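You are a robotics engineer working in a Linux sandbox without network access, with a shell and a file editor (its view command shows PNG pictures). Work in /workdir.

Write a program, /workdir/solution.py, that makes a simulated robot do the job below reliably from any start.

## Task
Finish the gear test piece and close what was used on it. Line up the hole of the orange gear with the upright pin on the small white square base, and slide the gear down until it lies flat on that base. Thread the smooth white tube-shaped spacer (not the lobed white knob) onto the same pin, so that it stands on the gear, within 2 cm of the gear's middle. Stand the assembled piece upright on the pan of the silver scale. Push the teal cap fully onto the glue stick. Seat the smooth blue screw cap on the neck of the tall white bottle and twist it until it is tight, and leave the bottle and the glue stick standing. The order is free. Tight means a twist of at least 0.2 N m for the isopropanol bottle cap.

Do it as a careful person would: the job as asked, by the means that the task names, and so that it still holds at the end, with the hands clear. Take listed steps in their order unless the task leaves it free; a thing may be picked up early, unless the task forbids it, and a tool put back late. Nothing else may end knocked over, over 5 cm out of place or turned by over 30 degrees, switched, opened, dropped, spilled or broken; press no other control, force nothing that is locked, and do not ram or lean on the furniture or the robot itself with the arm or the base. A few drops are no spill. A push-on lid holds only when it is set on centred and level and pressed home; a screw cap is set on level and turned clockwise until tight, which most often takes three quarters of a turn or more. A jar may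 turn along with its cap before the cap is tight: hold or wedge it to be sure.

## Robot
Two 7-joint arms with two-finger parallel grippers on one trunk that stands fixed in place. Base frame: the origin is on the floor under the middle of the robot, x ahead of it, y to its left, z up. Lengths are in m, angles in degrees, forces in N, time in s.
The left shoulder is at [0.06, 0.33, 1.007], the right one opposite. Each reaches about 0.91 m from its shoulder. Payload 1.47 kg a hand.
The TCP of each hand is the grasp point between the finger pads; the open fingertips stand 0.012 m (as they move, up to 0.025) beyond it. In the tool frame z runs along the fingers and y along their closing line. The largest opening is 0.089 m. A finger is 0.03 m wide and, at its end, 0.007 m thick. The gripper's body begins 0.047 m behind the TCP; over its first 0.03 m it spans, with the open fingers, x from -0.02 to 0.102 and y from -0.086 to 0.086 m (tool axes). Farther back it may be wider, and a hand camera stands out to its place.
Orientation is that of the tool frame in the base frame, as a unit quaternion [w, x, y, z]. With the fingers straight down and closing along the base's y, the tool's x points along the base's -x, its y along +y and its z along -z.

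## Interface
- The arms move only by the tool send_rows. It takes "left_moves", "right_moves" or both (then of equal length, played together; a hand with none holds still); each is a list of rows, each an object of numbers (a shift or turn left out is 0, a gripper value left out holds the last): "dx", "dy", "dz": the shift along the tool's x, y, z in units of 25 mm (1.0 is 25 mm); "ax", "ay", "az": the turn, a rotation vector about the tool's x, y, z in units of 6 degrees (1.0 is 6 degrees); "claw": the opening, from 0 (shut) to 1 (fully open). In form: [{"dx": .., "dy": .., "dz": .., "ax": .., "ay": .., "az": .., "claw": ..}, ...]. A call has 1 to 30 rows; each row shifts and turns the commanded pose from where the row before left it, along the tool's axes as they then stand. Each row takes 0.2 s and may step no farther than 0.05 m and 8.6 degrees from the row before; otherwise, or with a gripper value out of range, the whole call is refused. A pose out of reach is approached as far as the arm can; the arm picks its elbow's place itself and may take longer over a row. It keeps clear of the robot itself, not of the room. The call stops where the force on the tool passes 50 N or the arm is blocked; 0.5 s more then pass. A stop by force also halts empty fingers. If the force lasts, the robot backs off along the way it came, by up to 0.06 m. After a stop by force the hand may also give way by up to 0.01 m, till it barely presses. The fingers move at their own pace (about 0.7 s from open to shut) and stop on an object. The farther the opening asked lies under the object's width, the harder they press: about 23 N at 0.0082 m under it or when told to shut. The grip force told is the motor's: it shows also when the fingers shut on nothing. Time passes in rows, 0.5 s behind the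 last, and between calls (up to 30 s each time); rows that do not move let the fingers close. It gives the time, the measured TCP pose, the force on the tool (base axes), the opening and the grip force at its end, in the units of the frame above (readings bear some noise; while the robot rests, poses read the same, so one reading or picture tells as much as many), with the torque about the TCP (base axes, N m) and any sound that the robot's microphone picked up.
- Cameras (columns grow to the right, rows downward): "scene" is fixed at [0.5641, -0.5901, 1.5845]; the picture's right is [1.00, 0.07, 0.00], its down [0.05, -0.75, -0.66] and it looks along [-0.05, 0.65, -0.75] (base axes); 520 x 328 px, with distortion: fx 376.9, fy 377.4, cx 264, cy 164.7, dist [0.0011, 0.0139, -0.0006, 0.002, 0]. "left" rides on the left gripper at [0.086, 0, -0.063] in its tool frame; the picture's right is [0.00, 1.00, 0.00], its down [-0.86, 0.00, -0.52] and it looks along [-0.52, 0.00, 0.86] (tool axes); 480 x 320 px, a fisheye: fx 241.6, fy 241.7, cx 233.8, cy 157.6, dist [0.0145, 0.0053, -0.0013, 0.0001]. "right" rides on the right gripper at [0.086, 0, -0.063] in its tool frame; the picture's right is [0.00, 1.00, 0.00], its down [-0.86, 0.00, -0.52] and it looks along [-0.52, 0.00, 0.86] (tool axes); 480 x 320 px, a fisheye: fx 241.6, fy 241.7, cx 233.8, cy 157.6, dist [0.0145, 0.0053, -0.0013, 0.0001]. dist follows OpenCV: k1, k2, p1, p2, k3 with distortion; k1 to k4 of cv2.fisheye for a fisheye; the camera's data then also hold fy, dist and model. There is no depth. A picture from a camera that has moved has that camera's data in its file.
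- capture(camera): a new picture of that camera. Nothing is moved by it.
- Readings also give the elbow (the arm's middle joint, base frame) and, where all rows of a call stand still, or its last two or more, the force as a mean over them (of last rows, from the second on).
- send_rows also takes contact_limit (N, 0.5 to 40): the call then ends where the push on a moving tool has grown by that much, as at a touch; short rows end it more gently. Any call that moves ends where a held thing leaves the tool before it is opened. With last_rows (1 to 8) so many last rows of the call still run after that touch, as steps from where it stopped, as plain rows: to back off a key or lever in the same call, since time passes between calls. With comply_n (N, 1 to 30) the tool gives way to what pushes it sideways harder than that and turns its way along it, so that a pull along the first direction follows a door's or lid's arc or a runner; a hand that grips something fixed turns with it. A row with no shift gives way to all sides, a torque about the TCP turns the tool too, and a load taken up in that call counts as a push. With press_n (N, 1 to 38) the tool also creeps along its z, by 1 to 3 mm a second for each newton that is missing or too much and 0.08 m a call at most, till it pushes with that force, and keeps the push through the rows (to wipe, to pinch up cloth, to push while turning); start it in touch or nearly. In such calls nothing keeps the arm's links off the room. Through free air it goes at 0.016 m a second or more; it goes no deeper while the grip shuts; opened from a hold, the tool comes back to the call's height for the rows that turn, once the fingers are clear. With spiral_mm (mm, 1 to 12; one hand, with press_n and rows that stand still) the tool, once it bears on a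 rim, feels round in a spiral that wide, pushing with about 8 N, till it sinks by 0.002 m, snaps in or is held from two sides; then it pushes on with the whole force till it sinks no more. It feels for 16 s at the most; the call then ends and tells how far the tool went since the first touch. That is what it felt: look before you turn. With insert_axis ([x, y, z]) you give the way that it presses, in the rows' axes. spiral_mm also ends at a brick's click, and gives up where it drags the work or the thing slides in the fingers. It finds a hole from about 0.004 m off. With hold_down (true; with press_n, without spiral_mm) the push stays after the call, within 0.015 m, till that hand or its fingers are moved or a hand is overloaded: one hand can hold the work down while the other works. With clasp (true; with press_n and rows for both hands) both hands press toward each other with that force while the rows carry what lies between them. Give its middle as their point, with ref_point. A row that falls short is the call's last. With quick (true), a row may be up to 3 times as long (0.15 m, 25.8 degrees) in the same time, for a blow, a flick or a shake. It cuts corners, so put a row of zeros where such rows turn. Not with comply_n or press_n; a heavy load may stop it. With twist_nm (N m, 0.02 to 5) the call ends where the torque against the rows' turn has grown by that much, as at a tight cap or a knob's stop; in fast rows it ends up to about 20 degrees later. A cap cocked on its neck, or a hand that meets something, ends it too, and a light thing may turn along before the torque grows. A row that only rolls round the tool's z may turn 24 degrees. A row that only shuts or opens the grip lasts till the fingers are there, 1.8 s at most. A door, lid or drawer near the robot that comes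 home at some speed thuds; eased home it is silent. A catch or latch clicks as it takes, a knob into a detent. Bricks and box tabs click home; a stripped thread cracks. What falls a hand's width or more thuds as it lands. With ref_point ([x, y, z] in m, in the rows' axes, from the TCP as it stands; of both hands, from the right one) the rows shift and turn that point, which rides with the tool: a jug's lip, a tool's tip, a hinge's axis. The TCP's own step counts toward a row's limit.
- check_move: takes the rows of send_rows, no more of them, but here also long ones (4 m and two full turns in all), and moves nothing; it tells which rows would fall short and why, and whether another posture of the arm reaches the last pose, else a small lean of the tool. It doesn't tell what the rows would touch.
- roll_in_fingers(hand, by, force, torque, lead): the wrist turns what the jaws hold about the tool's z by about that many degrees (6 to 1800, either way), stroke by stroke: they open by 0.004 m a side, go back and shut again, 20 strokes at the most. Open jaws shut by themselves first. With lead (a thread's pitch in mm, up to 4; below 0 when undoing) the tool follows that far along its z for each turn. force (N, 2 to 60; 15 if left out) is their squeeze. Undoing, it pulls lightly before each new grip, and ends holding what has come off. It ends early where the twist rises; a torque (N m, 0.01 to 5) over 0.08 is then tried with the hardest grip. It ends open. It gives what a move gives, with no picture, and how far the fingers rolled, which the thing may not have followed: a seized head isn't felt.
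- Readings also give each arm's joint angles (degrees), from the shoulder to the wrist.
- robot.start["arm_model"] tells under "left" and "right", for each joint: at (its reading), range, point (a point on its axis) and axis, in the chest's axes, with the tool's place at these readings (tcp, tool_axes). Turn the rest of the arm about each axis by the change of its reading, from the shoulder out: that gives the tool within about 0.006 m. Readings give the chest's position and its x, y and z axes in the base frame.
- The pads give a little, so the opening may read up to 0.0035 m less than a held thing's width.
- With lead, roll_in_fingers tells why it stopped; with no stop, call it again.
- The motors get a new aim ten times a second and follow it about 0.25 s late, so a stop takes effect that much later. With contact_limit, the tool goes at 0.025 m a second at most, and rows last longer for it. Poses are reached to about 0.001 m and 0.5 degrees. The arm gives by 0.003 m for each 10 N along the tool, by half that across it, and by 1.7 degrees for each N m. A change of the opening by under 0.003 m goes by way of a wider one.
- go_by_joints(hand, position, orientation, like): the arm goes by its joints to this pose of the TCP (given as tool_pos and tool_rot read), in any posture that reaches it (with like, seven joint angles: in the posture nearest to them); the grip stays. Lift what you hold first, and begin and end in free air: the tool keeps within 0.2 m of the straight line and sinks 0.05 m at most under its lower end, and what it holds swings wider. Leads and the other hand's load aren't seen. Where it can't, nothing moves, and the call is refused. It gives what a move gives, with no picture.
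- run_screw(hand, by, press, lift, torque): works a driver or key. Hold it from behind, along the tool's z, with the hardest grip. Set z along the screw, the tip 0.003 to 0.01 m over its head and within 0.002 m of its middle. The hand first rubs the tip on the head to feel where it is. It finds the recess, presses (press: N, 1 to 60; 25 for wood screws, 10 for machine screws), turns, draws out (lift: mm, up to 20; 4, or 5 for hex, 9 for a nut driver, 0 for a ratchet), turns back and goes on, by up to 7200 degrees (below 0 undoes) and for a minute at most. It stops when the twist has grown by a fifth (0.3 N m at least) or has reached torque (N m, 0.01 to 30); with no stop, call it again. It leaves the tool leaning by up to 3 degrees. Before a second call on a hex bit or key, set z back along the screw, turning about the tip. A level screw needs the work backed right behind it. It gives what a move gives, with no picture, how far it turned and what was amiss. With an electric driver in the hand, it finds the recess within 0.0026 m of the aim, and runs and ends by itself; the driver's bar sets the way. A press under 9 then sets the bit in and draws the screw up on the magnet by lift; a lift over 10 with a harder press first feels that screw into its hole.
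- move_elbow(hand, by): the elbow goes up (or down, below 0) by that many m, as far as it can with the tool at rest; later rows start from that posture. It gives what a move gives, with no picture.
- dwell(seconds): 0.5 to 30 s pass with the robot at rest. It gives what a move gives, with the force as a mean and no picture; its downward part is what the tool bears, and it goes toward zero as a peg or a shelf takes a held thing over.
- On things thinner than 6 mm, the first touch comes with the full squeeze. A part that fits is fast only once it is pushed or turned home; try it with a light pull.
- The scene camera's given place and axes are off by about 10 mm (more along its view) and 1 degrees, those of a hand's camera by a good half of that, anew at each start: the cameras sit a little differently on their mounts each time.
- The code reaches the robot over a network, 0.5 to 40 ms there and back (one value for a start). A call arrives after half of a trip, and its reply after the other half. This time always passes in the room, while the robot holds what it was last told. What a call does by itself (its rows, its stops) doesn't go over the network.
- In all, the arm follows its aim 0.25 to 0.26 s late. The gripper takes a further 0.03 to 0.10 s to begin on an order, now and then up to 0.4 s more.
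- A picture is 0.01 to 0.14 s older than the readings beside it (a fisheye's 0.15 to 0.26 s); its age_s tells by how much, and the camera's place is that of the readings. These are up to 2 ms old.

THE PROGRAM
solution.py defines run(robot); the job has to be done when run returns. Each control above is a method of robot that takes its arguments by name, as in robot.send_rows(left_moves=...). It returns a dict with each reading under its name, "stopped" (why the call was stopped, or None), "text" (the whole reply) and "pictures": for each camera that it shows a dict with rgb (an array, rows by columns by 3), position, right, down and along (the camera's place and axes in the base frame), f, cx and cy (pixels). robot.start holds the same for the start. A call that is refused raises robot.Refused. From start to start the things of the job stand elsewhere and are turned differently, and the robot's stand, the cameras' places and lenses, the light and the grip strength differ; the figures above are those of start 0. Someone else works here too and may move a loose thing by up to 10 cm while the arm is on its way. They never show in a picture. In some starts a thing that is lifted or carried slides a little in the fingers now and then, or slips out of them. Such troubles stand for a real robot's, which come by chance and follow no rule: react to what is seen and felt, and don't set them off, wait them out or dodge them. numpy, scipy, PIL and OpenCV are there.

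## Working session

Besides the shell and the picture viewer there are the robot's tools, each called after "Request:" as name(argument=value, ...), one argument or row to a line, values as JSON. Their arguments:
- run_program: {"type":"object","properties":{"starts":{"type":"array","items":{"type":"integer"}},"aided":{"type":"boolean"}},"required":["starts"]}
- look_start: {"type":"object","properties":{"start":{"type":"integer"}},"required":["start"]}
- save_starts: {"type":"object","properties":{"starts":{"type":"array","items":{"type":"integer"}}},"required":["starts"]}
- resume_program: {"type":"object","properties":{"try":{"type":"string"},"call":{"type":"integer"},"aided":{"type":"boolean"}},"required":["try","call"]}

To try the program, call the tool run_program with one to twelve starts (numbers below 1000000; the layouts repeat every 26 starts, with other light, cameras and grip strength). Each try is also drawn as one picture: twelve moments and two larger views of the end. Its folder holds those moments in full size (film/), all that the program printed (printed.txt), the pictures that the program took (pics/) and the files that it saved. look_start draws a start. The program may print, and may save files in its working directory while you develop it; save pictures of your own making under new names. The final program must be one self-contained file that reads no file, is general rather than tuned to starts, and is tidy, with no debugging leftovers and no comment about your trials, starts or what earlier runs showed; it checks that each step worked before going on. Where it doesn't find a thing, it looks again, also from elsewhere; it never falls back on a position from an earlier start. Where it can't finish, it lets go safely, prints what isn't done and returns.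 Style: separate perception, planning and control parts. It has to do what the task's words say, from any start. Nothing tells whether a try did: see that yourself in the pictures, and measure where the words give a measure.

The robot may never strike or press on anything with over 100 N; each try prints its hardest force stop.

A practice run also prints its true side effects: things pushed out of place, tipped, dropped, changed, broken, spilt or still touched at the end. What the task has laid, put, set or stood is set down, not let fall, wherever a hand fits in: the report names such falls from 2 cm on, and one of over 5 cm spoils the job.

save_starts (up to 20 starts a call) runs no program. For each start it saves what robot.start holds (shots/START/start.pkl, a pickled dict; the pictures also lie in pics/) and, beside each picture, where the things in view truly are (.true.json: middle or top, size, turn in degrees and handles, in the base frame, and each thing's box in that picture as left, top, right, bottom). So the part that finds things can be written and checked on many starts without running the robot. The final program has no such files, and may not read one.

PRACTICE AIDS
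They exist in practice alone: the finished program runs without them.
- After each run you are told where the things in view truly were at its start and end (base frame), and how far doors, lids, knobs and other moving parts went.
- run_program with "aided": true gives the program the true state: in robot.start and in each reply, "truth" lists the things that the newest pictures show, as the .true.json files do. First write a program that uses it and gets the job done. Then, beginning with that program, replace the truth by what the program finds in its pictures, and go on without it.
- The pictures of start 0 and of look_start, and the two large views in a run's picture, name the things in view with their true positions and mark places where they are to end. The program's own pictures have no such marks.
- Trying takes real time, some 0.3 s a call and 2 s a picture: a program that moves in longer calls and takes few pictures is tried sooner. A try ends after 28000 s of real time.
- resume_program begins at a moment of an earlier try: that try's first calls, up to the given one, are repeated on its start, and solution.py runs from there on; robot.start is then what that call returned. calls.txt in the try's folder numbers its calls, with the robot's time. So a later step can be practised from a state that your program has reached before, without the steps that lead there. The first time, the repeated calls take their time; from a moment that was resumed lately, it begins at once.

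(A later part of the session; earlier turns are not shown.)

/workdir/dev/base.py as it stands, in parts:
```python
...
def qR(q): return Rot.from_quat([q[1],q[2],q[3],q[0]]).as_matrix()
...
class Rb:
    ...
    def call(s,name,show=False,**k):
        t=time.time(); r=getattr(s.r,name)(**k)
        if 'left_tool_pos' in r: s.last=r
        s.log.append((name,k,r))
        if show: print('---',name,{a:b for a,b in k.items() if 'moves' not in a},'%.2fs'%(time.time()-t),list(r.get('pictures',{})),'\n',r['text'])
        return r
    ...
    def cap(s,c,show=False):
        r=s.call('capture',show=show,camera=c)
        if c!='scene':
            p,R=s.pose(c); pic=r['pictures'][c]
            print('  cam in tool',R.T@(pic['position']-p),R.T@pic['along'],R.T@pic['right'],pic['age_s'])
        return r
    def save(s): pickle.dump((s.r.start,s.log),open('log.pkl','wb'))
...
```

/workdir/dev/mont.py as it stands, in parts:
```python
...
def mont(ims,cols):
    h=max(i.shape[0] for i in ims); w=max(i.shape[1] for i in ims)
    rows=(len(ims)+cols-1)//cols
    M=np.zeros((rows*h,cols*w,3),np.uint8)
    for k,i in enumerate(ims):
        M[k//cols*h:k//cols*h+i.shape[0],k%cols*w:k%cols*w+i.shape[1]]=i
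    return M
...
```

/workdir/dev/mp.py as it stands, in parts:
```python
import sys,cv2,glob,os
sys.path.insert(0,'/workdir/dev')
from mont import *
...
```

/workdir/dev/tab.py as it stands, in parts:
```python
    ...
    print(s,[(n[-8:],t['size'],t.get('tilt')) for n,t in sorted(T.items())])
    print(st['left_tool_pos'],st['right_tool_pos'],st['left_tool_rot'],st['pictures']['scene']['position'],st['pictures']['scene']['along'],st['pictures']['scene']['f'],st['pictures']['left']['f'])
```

View /workdir/view/a.png

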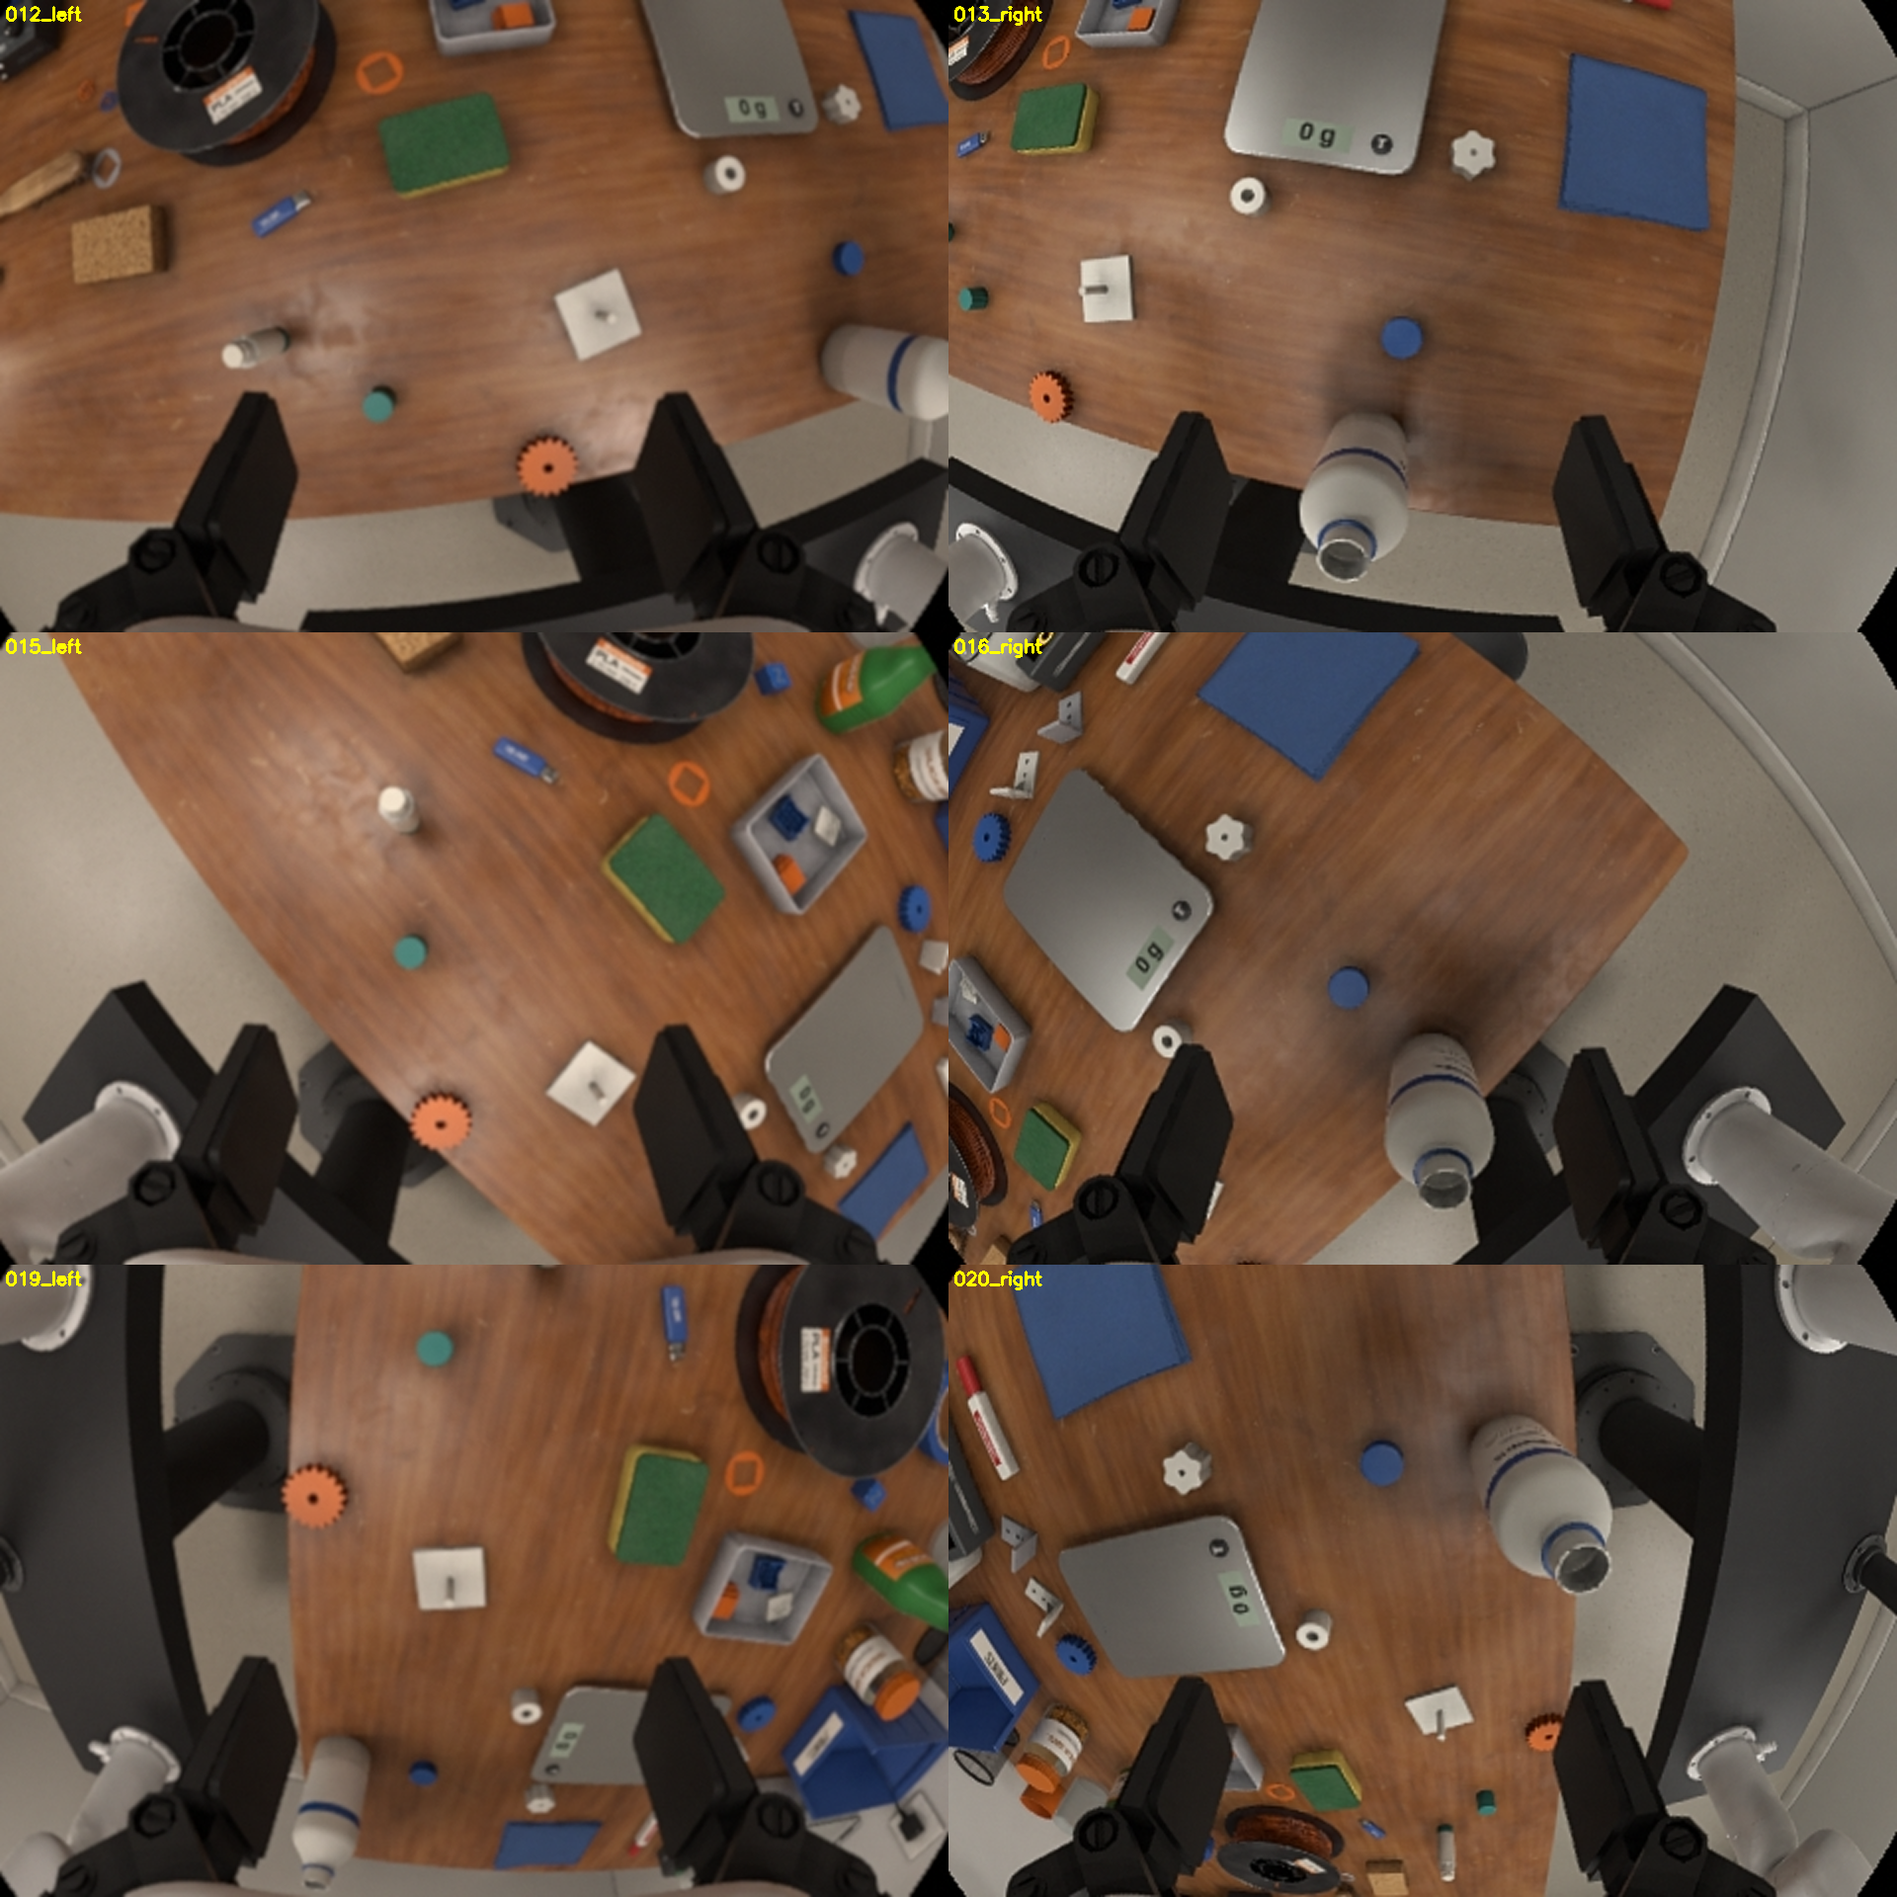

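View /workdir/view/b.png

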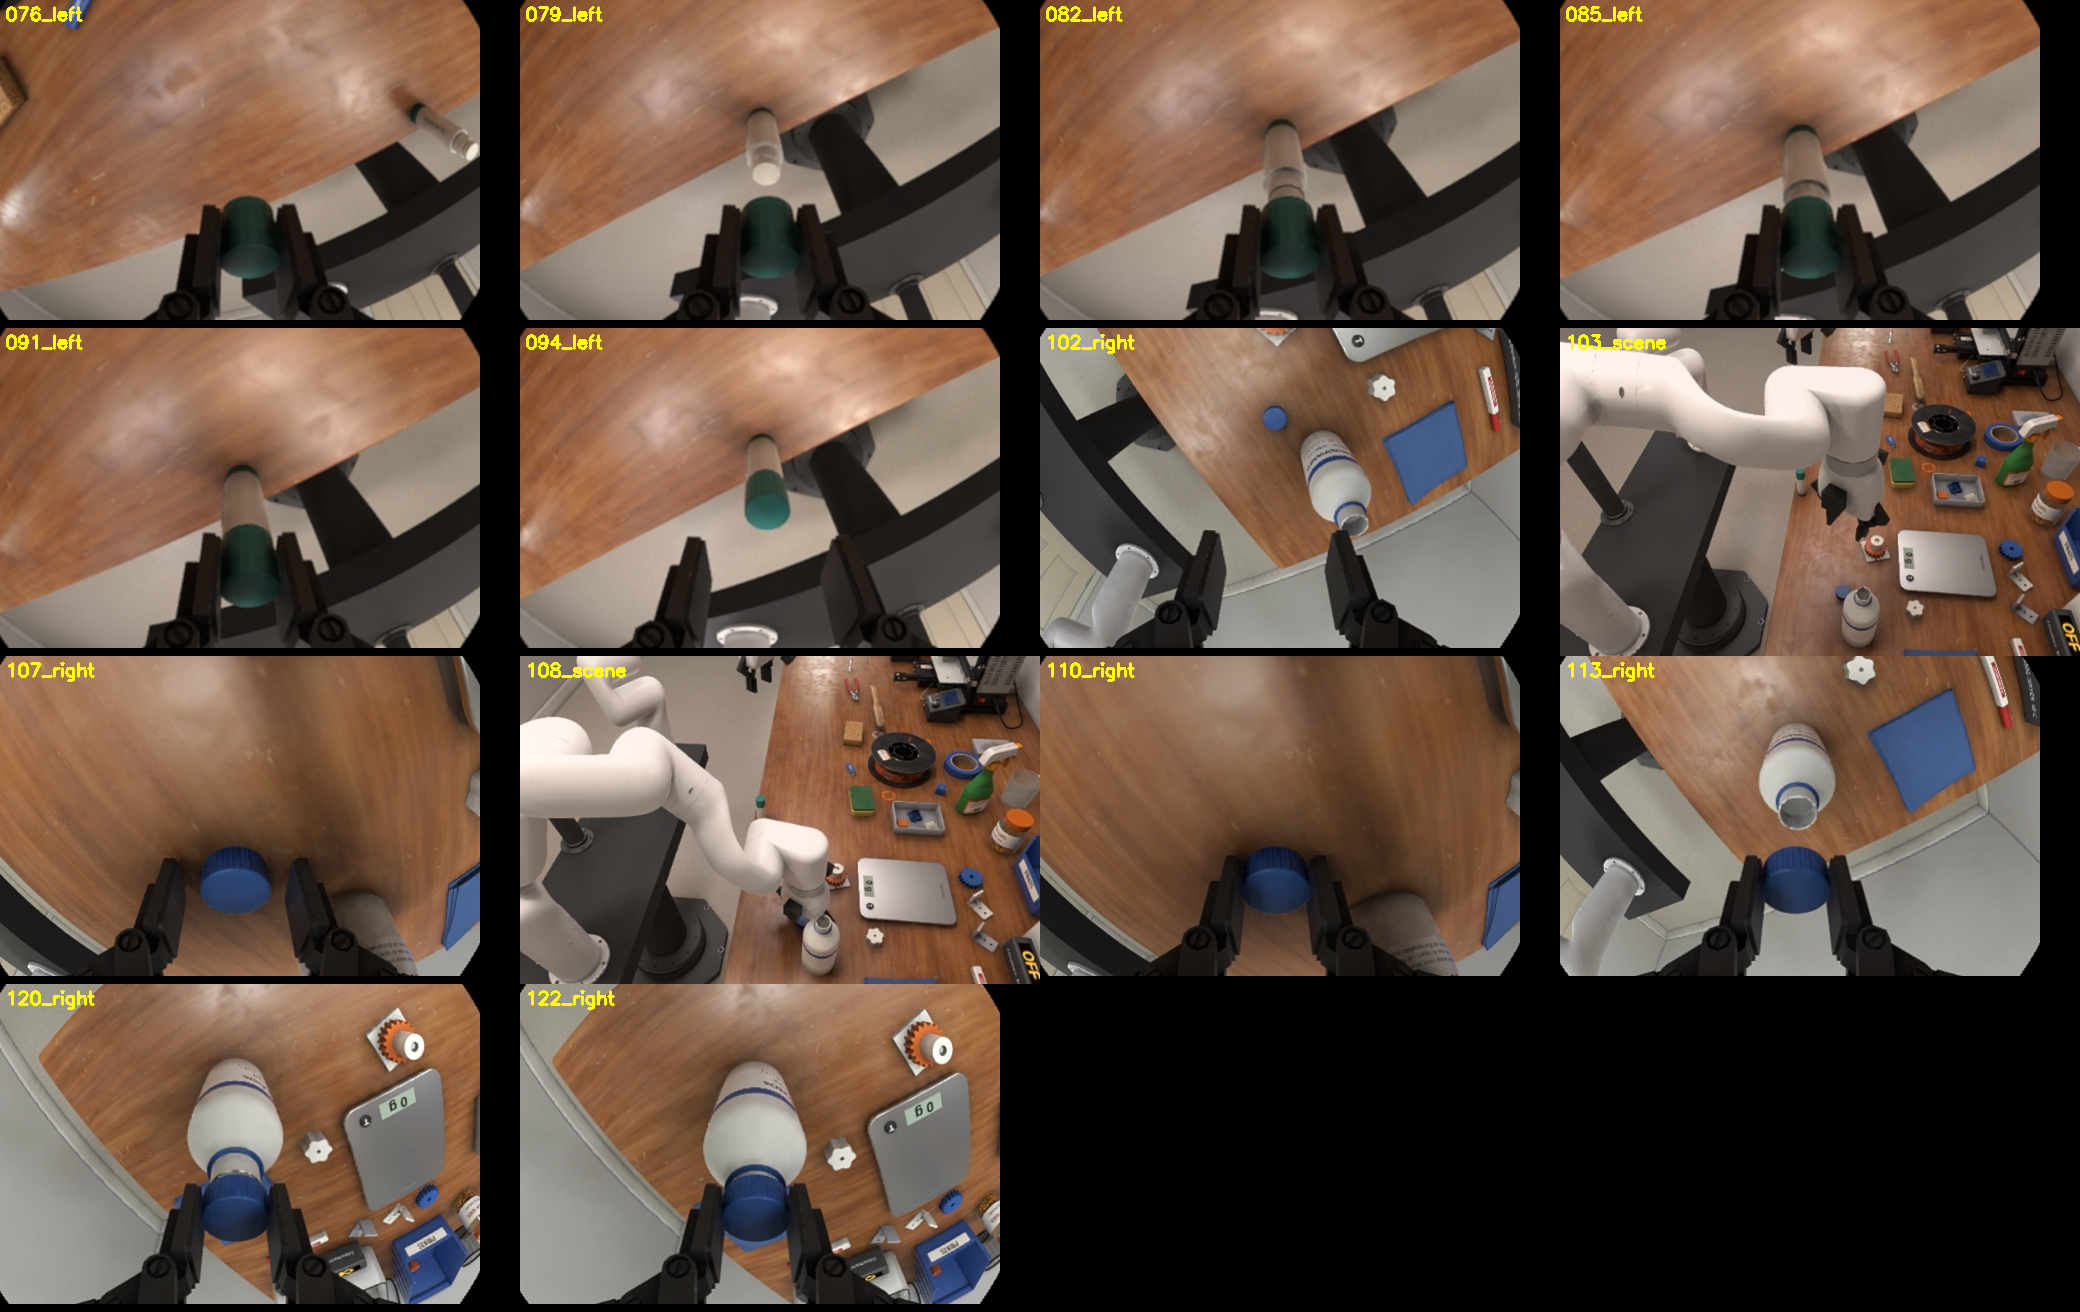

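```bash
cd /workdir; cat > dev/ov.py <<'E'
import sys,pickle; sys.path.insert(0,'/workdir/dev')
from base import *; from mont import *
import cv2
def proj(pic,P):
    R=np.array([pic['right'],pic['down'],pic['along']]); c=(np.atleast_2d(P)-pic['position'])@R.T
    r=np.hypot(c[:,0],c[:,1]); th=np.arctan2(r,c[:,2]); k=pic['dist']
    d=th*(1+k[0]*th**2+k[1]*th**4+k[2]*th**6+k[3]*th**8)/np.maximum(r,1e-9)
    return np.c_[pic['f']*d*c[:,0]+pic['cx'],pic['fy']*d*c[:,1]+pic['cy']]
s,log=pickle.load(open('runs/009_start0/log.pkl','rb'))
ims=[];last=None
for n,k,r in log[-12:]:
    if 'left_tool_pos' in r: last=r
    if n=='capture' and k['camera']=='right':
        pic=r['pictures']['right']; p=np.array(last['left_tool_pos']); R=qR(last['left_tool_rot'])
        # resample on the vertical plane through the tool axis, facing the camera
        xs=np.arange(-.15,.15,.0005); zs=np.arange(.33,-.05,-.0005)
        X,Z=np.meshgrid(xs,zs); P=p+np.stack([X,0*X,Z],-1).reshape(-1,3)
        uv=proj(pic,P).reshape(*X.shape,2).astype(np.float32)
        im=cv2.remap(pic['rgb'],uv[...,0],uv[...,1],cv2.INTER_CUBIC)
        im=np.clip(255*(im/255.)**.6,0,255).astype(np.uint8)
        for x in np.arange(-.14,.15,.02): c=int(round((x+.15)/.0005)); im[::6,c]=(255,0,0) if abs(x)>1e-6 else (0,255,0)
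        for z in np.arange(-.04,.33,.02): c=int(round((.33-z)/.0005)); im[c,::6]=(255,0,0) if abs(z)>1e-6 else (0,255,0); cv2.putText(im,'%d'%round(z*1e3),(0,c),0,.4,(255,255,0),1)
        ims.append(im)
save('view/a.png',mont(ims,3))
E
python3 dev/ov.py
```

```text
(no output)
```

View /workdir/view/a.png

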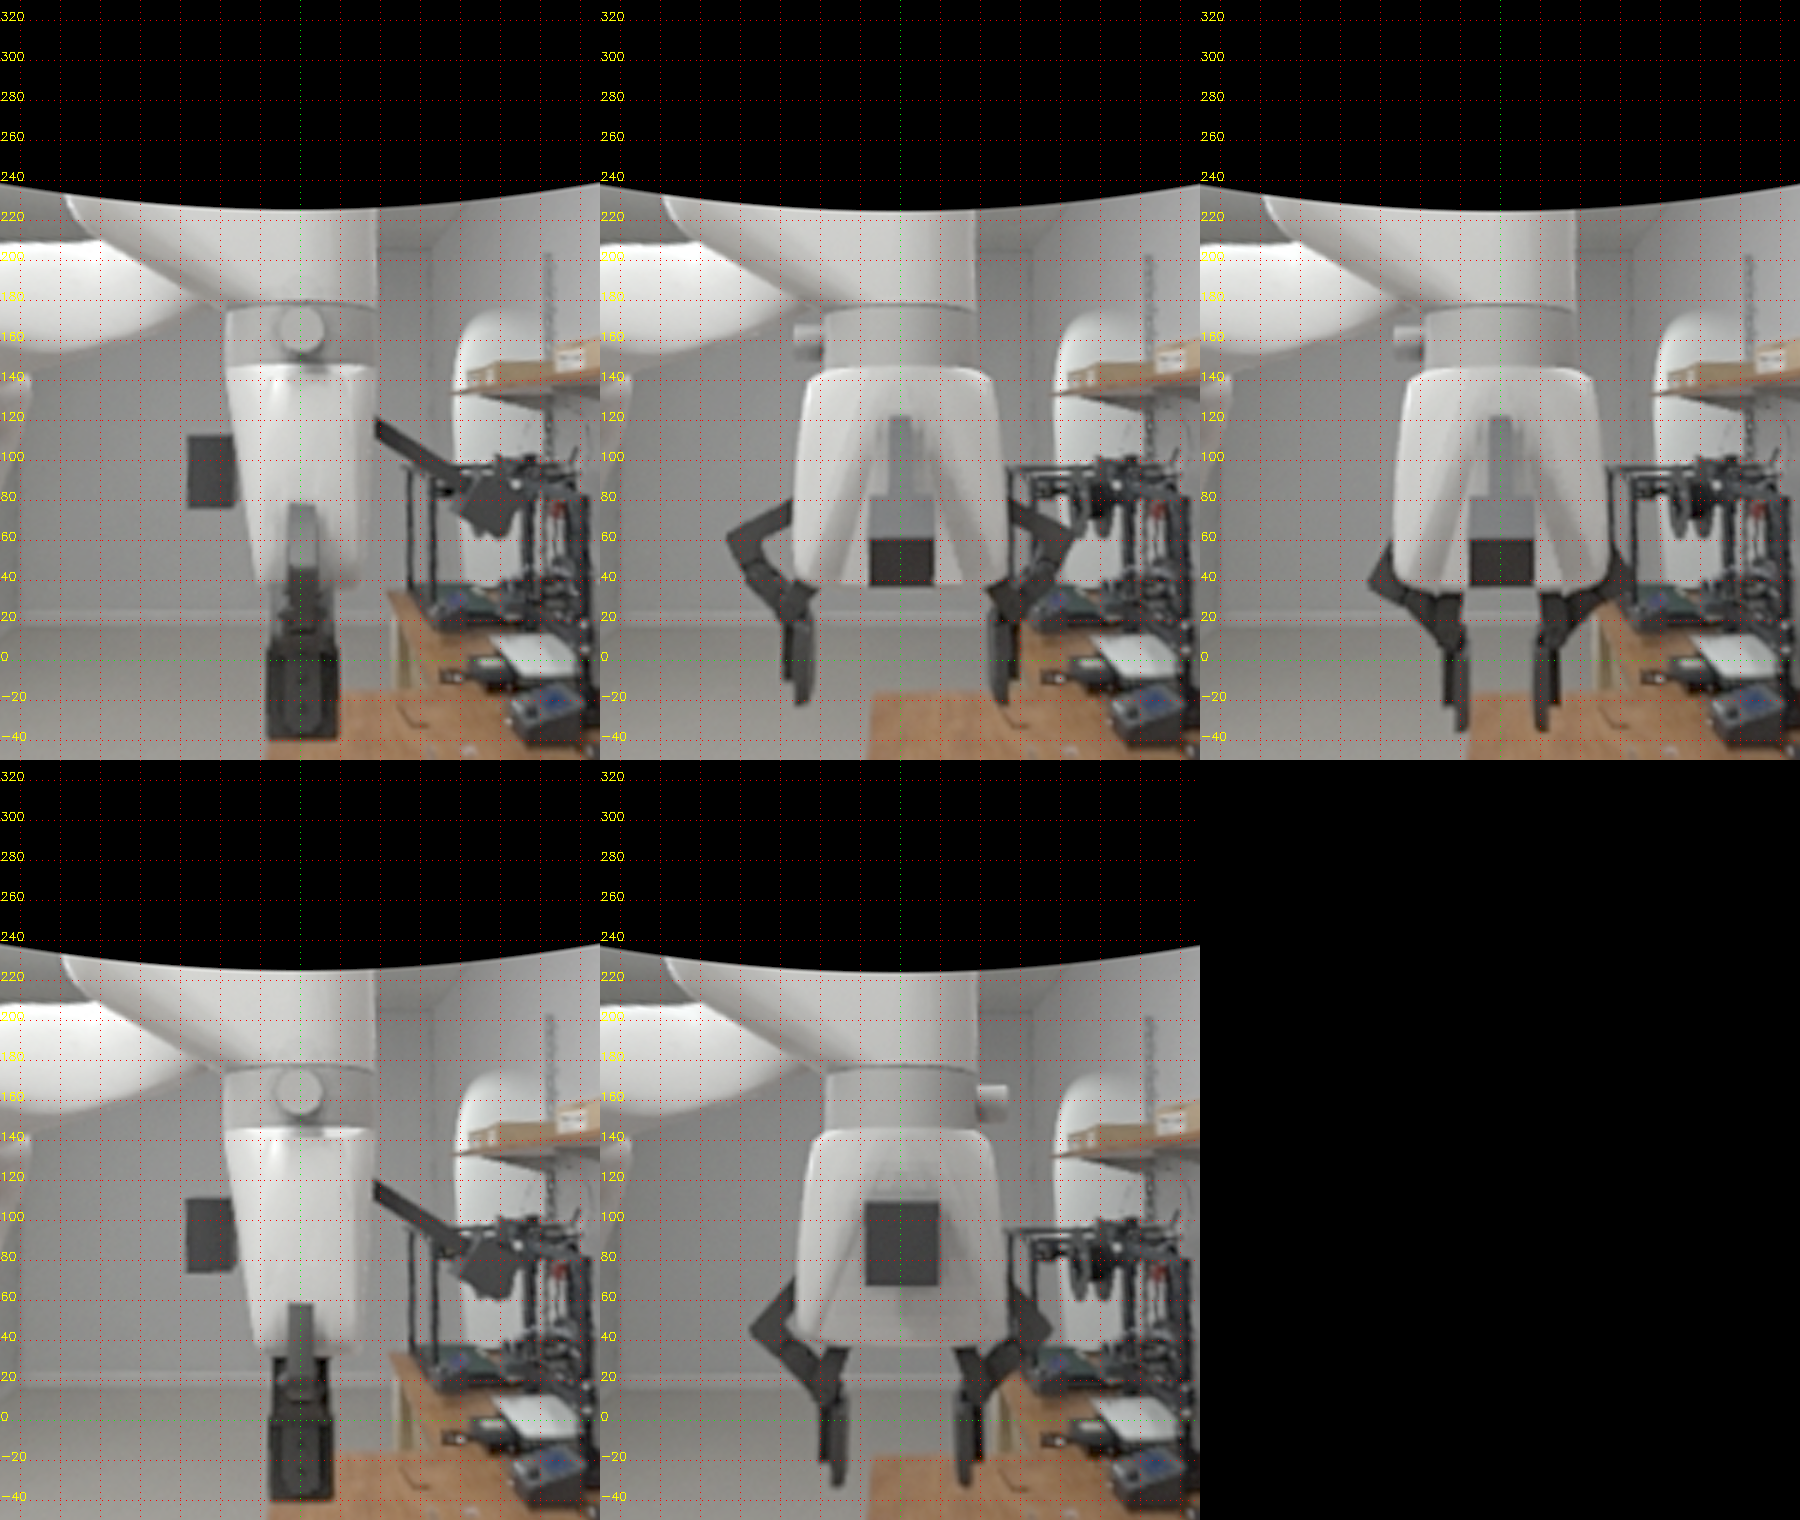

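```bash
cd /workdir && ls . dev runs view | head -120 && cat dev/base.py && cat dev/ov.py | head -40
```

```text
.:
dev
pics
runs
shots
solution.py
start0
view

dev:
base.py
cams.py
e1.py
e2.py
e3.py
e4.py
e5.py
mont.py
mp.py
ov.py
tab.py

runs:
003_start24
004_start0
005_start0
006_start0
007_start0
008_start0
009_start0
009_start5
009_start7
009_start8

view:
a.png
b.png
c.png
import numpy as np, pickle, time, os
from scipy.spatial.transform import Rotation as Rot
np.set_printoptions(precision=4,suppress=True,linewidth=200)
def qR(q): return Rot.from_quat([q[1],q[2],q[3],q[0]]).as_matrix()
def down(yaw,tilt=0):
    return Rot.from_euler('z',yaw,degrees=True).as_matrix()@np.diag([-1.,1,-1])@Rot.from_euler('y',tilt,degrees=True).as_matrix()
class Rb:
    def __init__(s,robot):
        s.r=robot; s.last=robot.start; s.log=[]; s.cmd={h:s.pose(h) for h in('left','right')}
        s.yaw={'left':0,'right':0}
    def pose(s,h): return np.array(s.last[h+'_tool_pos']),qR(s.last[h+'_tool_rot'])
    def call(s,name,show=False,**k):
        t=time.time(); r=getattr(s.r,name)(**k)
        if 'left_tool_pos' in r: s.last=r
        s.log.append((name,k,r))
        if show: print('---',name,{a:b for a,b in k.items() if 'moves' not in a},'%.2fs'%(time.time()-t),list(r.get('pictures',{})),'\n',r['text'])
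        return r
    def rows(s,h,p,R,step=.03,turn=8,claw=None,frm=None):
        p0,R0=frm or s.cmd[h]
        rv=Rot.from_matrix(R0.T@R).as_rotvec()
        n=max(1,int(np.ceil(max(np.linalg.norm(p-p0)/step,np.degrees(np.linalg.norm(rv))/turn))))
        out=[];Rk=R0
        for i in range(n):
            d=Rk.T@(p-p0)/n/.025; a=np.degrees(rv)/n/6
            row=dict(dx=d[0],dy=d[1],dz=d[2],ax=a[0],ay=a[1],az=a[2])
            row={k:float(v) for k,v in row.items()}
            if claw is not None: row['claw']=claw
            out.append(row); Rk=Rk@Rot.from_rotvec(rv/n).as_matrix()
        return out
    def move(s,h,p,R,step=.03,turn=8,claw=None,show=False,**k):
        p=np.array(p,float); rows=s.rows(h,p,R,step,turn,claw)
        for i in range(0,len(rows),30):
            r=s.call('send_rows',show=show,**{h+'_moves':rows[i:i+30]},**k)
            if r['stopped']: break
        s.cmd[h]=(p,R) if not r['stopped'] else s.pose(h)
        q,Q=s.pose(h)
        print(h,'t',r['clock'],'to',p,'err mm',(q-p)*1e3,'deg',np.degrees(Rot.from_matrix(Q@R.T).as_rotvec()),'F',r[h+'_force'],'w',r[h+'_width'],r['stopped'],r[h+'_joint angles'])
        return r
    def claw(s,h,c,show=False):
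        r=s.call('send_rows',show=show,**{h+'_moves':[dict(claw=c)]})
        print(h,'claw',c,'w',r[h+'_width'],'ff',r[h+'_finger_force'],'F',r[h+'_force'],r['stopped'])
        return r
    def cap(s,c,show=False):
        r=s.call('capture',show=show,camera=c)
        if c!='scene':
            p,R=s.pose(c); pic=r['pictures'][c]
            print('  cam in tool',R.T@(pic['position']-p),R.T@pic['along'],R.T@pic['right'],pic['age_s'])
        return r
    def save(s): pickle.dump((s.r.start,s.log),open('log.pkl','wb'))
def truth(r):
    t=r['truth']
    return {x['name']:x for x in (t if isinstance(t,list) else t['things'])}
def ext(w): return .0122+np.sqrt(.055**2-(.035465-(.089-w)/2)**2)-.04204
def fine(b,h,tgt,R,n=4,tol=.0004):
    for j in range(n):
        e=np.array(tgt)-b.pose(h)[0]
        if np.linalg.norm(e[:2])<tol: break
        b.move(h,b.cmd[h][0]+e*.8,R)
def tr(r,names):
    T=truth(r)
    for n in names:
        if n in T: print('   TRUE',T[n])
def move2(b,tl,tr_,turn=8,step=.04):
    rl=b.rows('left',np.array(tl[0]),tl[1],step,turn,frm=b.pose('left')); rr=b.rows('right',np.array(tr_[0]),tr_[1],step,turn,frm=b.pose('right'))
    n=max(len(rl),len(rr)); rl+=[{'dx':0}]*(n-len(rl)); rr+=[{'dx':0}]*(n-len(rr))
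    r=b.call('send_rows',left_moves=rl,right_moves=rr)
    for h in ('left','right'): b.cmd[h]=b.pose(h)
    print(r['clock'],r['stopped'],r['left_tool_pos'],r['right_tool_pos'],r['left_joint angles'],r['right_joint angles'])
import sys,pickle; sys.path.insert(0,'/workdir/dev')
from base import *; from mont import *
import cv2
def proj(pic,P):
    R=np.array([pic['right'],pic['down'],pic['along']]); c=(np.atleast_2d(P)-pic['position'])@R.T
    r=np.hypot(c[:,0],c[:,1]); th=np.arctan2(r,c[:,2]); k=pic['dist']
    d=th*(1+k[0]*th**2+k[1]*th**4+k[2]*th**6+k[3]*th**8)/np.maximum(r,1e-9)
    return np.c_[pic['f']*d*c[:,0]+pic['cx'],pic['fy']*d*c[:,1]+pic['cy']]
s,log=pickle.load(open('runs/009_start0/log.pkl','rb'))
ims=[];last=None
for n,k,r in log[-12:]:
    if 'left_tool_pos' in r: last=r
    if n=='capture' and k['camera']=='right':
        pic=r['pictures']['right']; p=np.array(last['left_tool_pos']); R=qR(last['left_tool_rot'])
        # resample on the vertical plane through the tool axis, facing the camera
        xs=np.arange(-.15,.15,.0005); zs=np.arange(.33,-.05,-.0005)
        X,Z=np.meshgrid(xs,zs); P=p+np.stack([X,0*X,Z],-1).reshape(-1,3)
        uv=proj(pic,P).reshape(*X.shape,2).astype(np.float32)
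        im=cv2.remap(pic['rgb'],uv[...,0],uv[...,1],cv2.INTER_CUBIC)
        im=np.clip(255*(im/255.)**.6,0,255).astype(np.uint8)
        for x in np.arange(-.14,.15,.02): c=int(round((x+.15)/.0005)); im[::6,c]=(255,0,0) if abs(x)>1e-6 else (0,255,0)
        for z in np.arange(-.04,.33,.02): c=int(round((.33-z)/.0005)); im[c,::6]=(255,0,0) if abs(z)>1e-6 else (0,255,0); cv2.putText(im,'%d'%round(z*1e3),(0,c),0,.4,(255,255,0),1)
        ims.append(im)
save('view/a.png',mont(ims,3))
```

```bash
cd /workdir && cat dev/e5.py && cat dev/mont.py dev/mp.py && python3 -c "
import pickle
s,log=pickle.load(open('runs/009_start0/log.pkl','rb'))
print(s.keys())
print(s['pictures']['left'].keys())
for n,k,r in log: print(n, list(k.keys()), list(r.get('pictures',{}).keys()), r.get('clock'))
print(s['truth'][0])
print(s['arm_model']['left'])
"
```

```text
def run(robot):
    b=Rb(robot)
    try:
        for (x,y,z,yaw,tilt) in [(.42,.2,1.06,40,0),(.5,.16,1.06,100,0),(.42,.22,1.06,170,0),(.5,.2,1.06,170,28),(.48,.25,1.06,230,25),(.48,.22,1.06,280,0)]:
            move2(b,([x,y,z],down(yaw,tilt)),([x,-y,z],down(-yaw,tilt)))
            b.cap('left'); b.cap('right')
        T=truth(robot.start)
        for (x,y,z,yaw,tilt) in [(.4,.3,1.1,180,0)]:
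            move2(b,([x,y,z],down(yaw,tilt)),([x,-y,z],down(-yaw,tilt)))
        if abs(robot.start['left_tool_pos'][0]-.3759)<.002:
            b.move('right',[.45,-.2,1.2],down(-90))
            b.move('right',[.45,-.12,1.3],Rot.from_euler('x',100,degrees=True).as_matrix()@down(-90))
            for yaw,c in [(180,1),(90,1),(90,.35),(180,.35),(270,.6)]:
                b.move('left',[.45,0.15,1.25],down(yaw),claw=c);b.cap('right')
            b.cap('scene')
    finally: b.save()
import sys,pickle,cv2,numpy as np
def mont(ims,cols):
    h=max(i.shape[0] for i in ims); w=max(i.shape[1] for i in ims)
    rows=(len(ims)+cols-1)//cols
    M=np.zeros((rows*h,cols*w,3),np.uint8)
    for k,i in enumerate(ims):
        M[k//cols*h:k//cols*h+i.shape[0],k%cols*w:k%cols*w+i.shape[1]]=i
    return M
def save(p,im): cv2.imwrite(p,im[:,:,::-1])
if __name__=='__main__':
    cam=sys.argv[1]; a=list(map(int,sys.argv[2].split(','))); sc=float(sys.argv[3]); cols=int(sys.argv[4])
    ims=[]
    for s in a:
        st=pickle.load(open(f'shots/{s}/start.pkl','rb'))
        for c in cam.split(','):
            im=cv2.resize(st['pictures'][c]['rgb'],None,fx=sc,fy=sc,interpolation=cv2.INTER_CUBIC)
            cv2.putText(im,str(s),(5,20),0,0.7,(255,255,0),2)
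            ims.append(im)
    save(sys.argv[5],mont(ims,cols))
import sys,cv2,glob,os
sys.path.insert(0,'/workdir/dev')
from mont import *
out,sc,cols=sys.argv[1],float(sys.argv[2]),int(sys.argv[3])
ims=[]
for f in sys.argv[4:]:
    im=cv2.resize(cv2.imread(f)[:,:,::-1],None,fx=sc,fy=sc,interpolation=cv2.INTER_CUBIC).copy()
    cv2.putText(im,os.path.basename(f)[:-4],(5,20),0,0.6,(255,255,0),2); ims.append(im)
save(out,mont(ims,cols))
dict_keys(['stopped', 'text', 'clock', 'left_tool_pos', 'left_tool_rot', 'left_force', 'left_wrist_torque', 'left_width', 'left_finger_force', 'left_joint angles', 'left_elbow', 'right_tool_pos', 'right_tool_rot', 'right_force', 'right_wrist_torque', 'right_width', 'right_finger_force', 'right_joint angles', 'right_elbow', 'chest position', 'chest axes', 'truth', 'pictures', 'arm_model'])
dict_keys(['position', 'right', 'down', 'along', 'f', 'cx', 'cy', 'fy', 'dist', 'model', 'age_s', 'rgb'])
send_rows ['left_moves', 'right_moves'] [] 1.5
capture ['camera'] ['left'] None
capture ['camera'] ['right'] None
send_rows ['left_moves', 'right_moves'] [] 3.7
capture ['camera'] ['left'] None
capture ['camera'] ['right'] None
send_rows ['left_moves', 'right_moves'] [] 6.1
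capture ['camera'] ['left'] None
capture ['camera'] ['right'] None
send_rows ['left_moves', 'right_moves'] [] 7.5
capture ['camera'] ['left'] None
capture ['camera'] ['right'] None
send_rows ['left_moves', 'right_moves'] [] 9.7
capture ['camera'] ['left'] None
capture ['camera'] ['right'] None
send_rows ['left_moves', 'right_moves'] [] 11.6
capture ['camera'] ['left'] None
capture ['camera'] ['right'] None
send_rows ['left_moves', 'right_moves'] [] 14.8
send_rows ['right_moves'] [] 17.7
send_rows ['right_moves'] [] 21.0
send_rows ['left_moves'] [] 23.2
capture ['camera'] ['right'] None
send_rows ['left_moves'] [] 26.2
capture ['camera'] ['right'] None
send_rows ['left_moves'] [] 27.9
capture ['camera'] ['right'] None
send_rows ['left_moves'] [] 30.9
capture ['camera'] ['right'] None
send_rows ['left_moves'] [] 33.8
capture ['camera'] ['right'] None
capture ['camera'] ['scene'] None
{'name': 'printed gear', 'centre': [0.572, 0.132, 0.768], 'size': [0.053, 0.05, 0.016], 'yaw': 91.0, 'tilt': 0, 'foot_top_z': [0.76, 0.776]}
{'at': [52.15, -17.87, -14.0, 109.76, -4.27, 87.63, -141.03], 'range': [[-175.0, 175.0], [-116.0, 118.0], [-175.0, 175.0], [-3.0, 181.0], [-175.0, 175.0], [-95.0, 178.0], [-175.0, 175.0]], 'point': [[0.06, 0.33, 0.0], [0.06, 0.33, 0.0], [0.0048, 0.401, 0.2789], [0.0446, 0.3705, 0.2945], [0.3167, 0.1577, 0.3575], [0.3167, 0.1577, 0.3575], [0.3758, 0.1099, 0.2605]], 'axis': [[0.0, 0.0, -1.0], [0.7897, 0.6135, 0.0], [0.1883, -0.2424, -0.9517], [0.6249, 0.7772, -0.0743], [-0.7767, 0.6285, 0.0415], [0.629, 0.7774, 0.0002], [0.0, -0.0002, 1.0]], 'slides': [False, False, False, False, False, False, False], 'tcp': [0.3758, 0.11, 0.1107], 'tool_axes': [[-1.0, 0.0002, 0.0], [0.0002, 1.0, 0.0002], [0.0, 0.0002, -1.0]]}
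```

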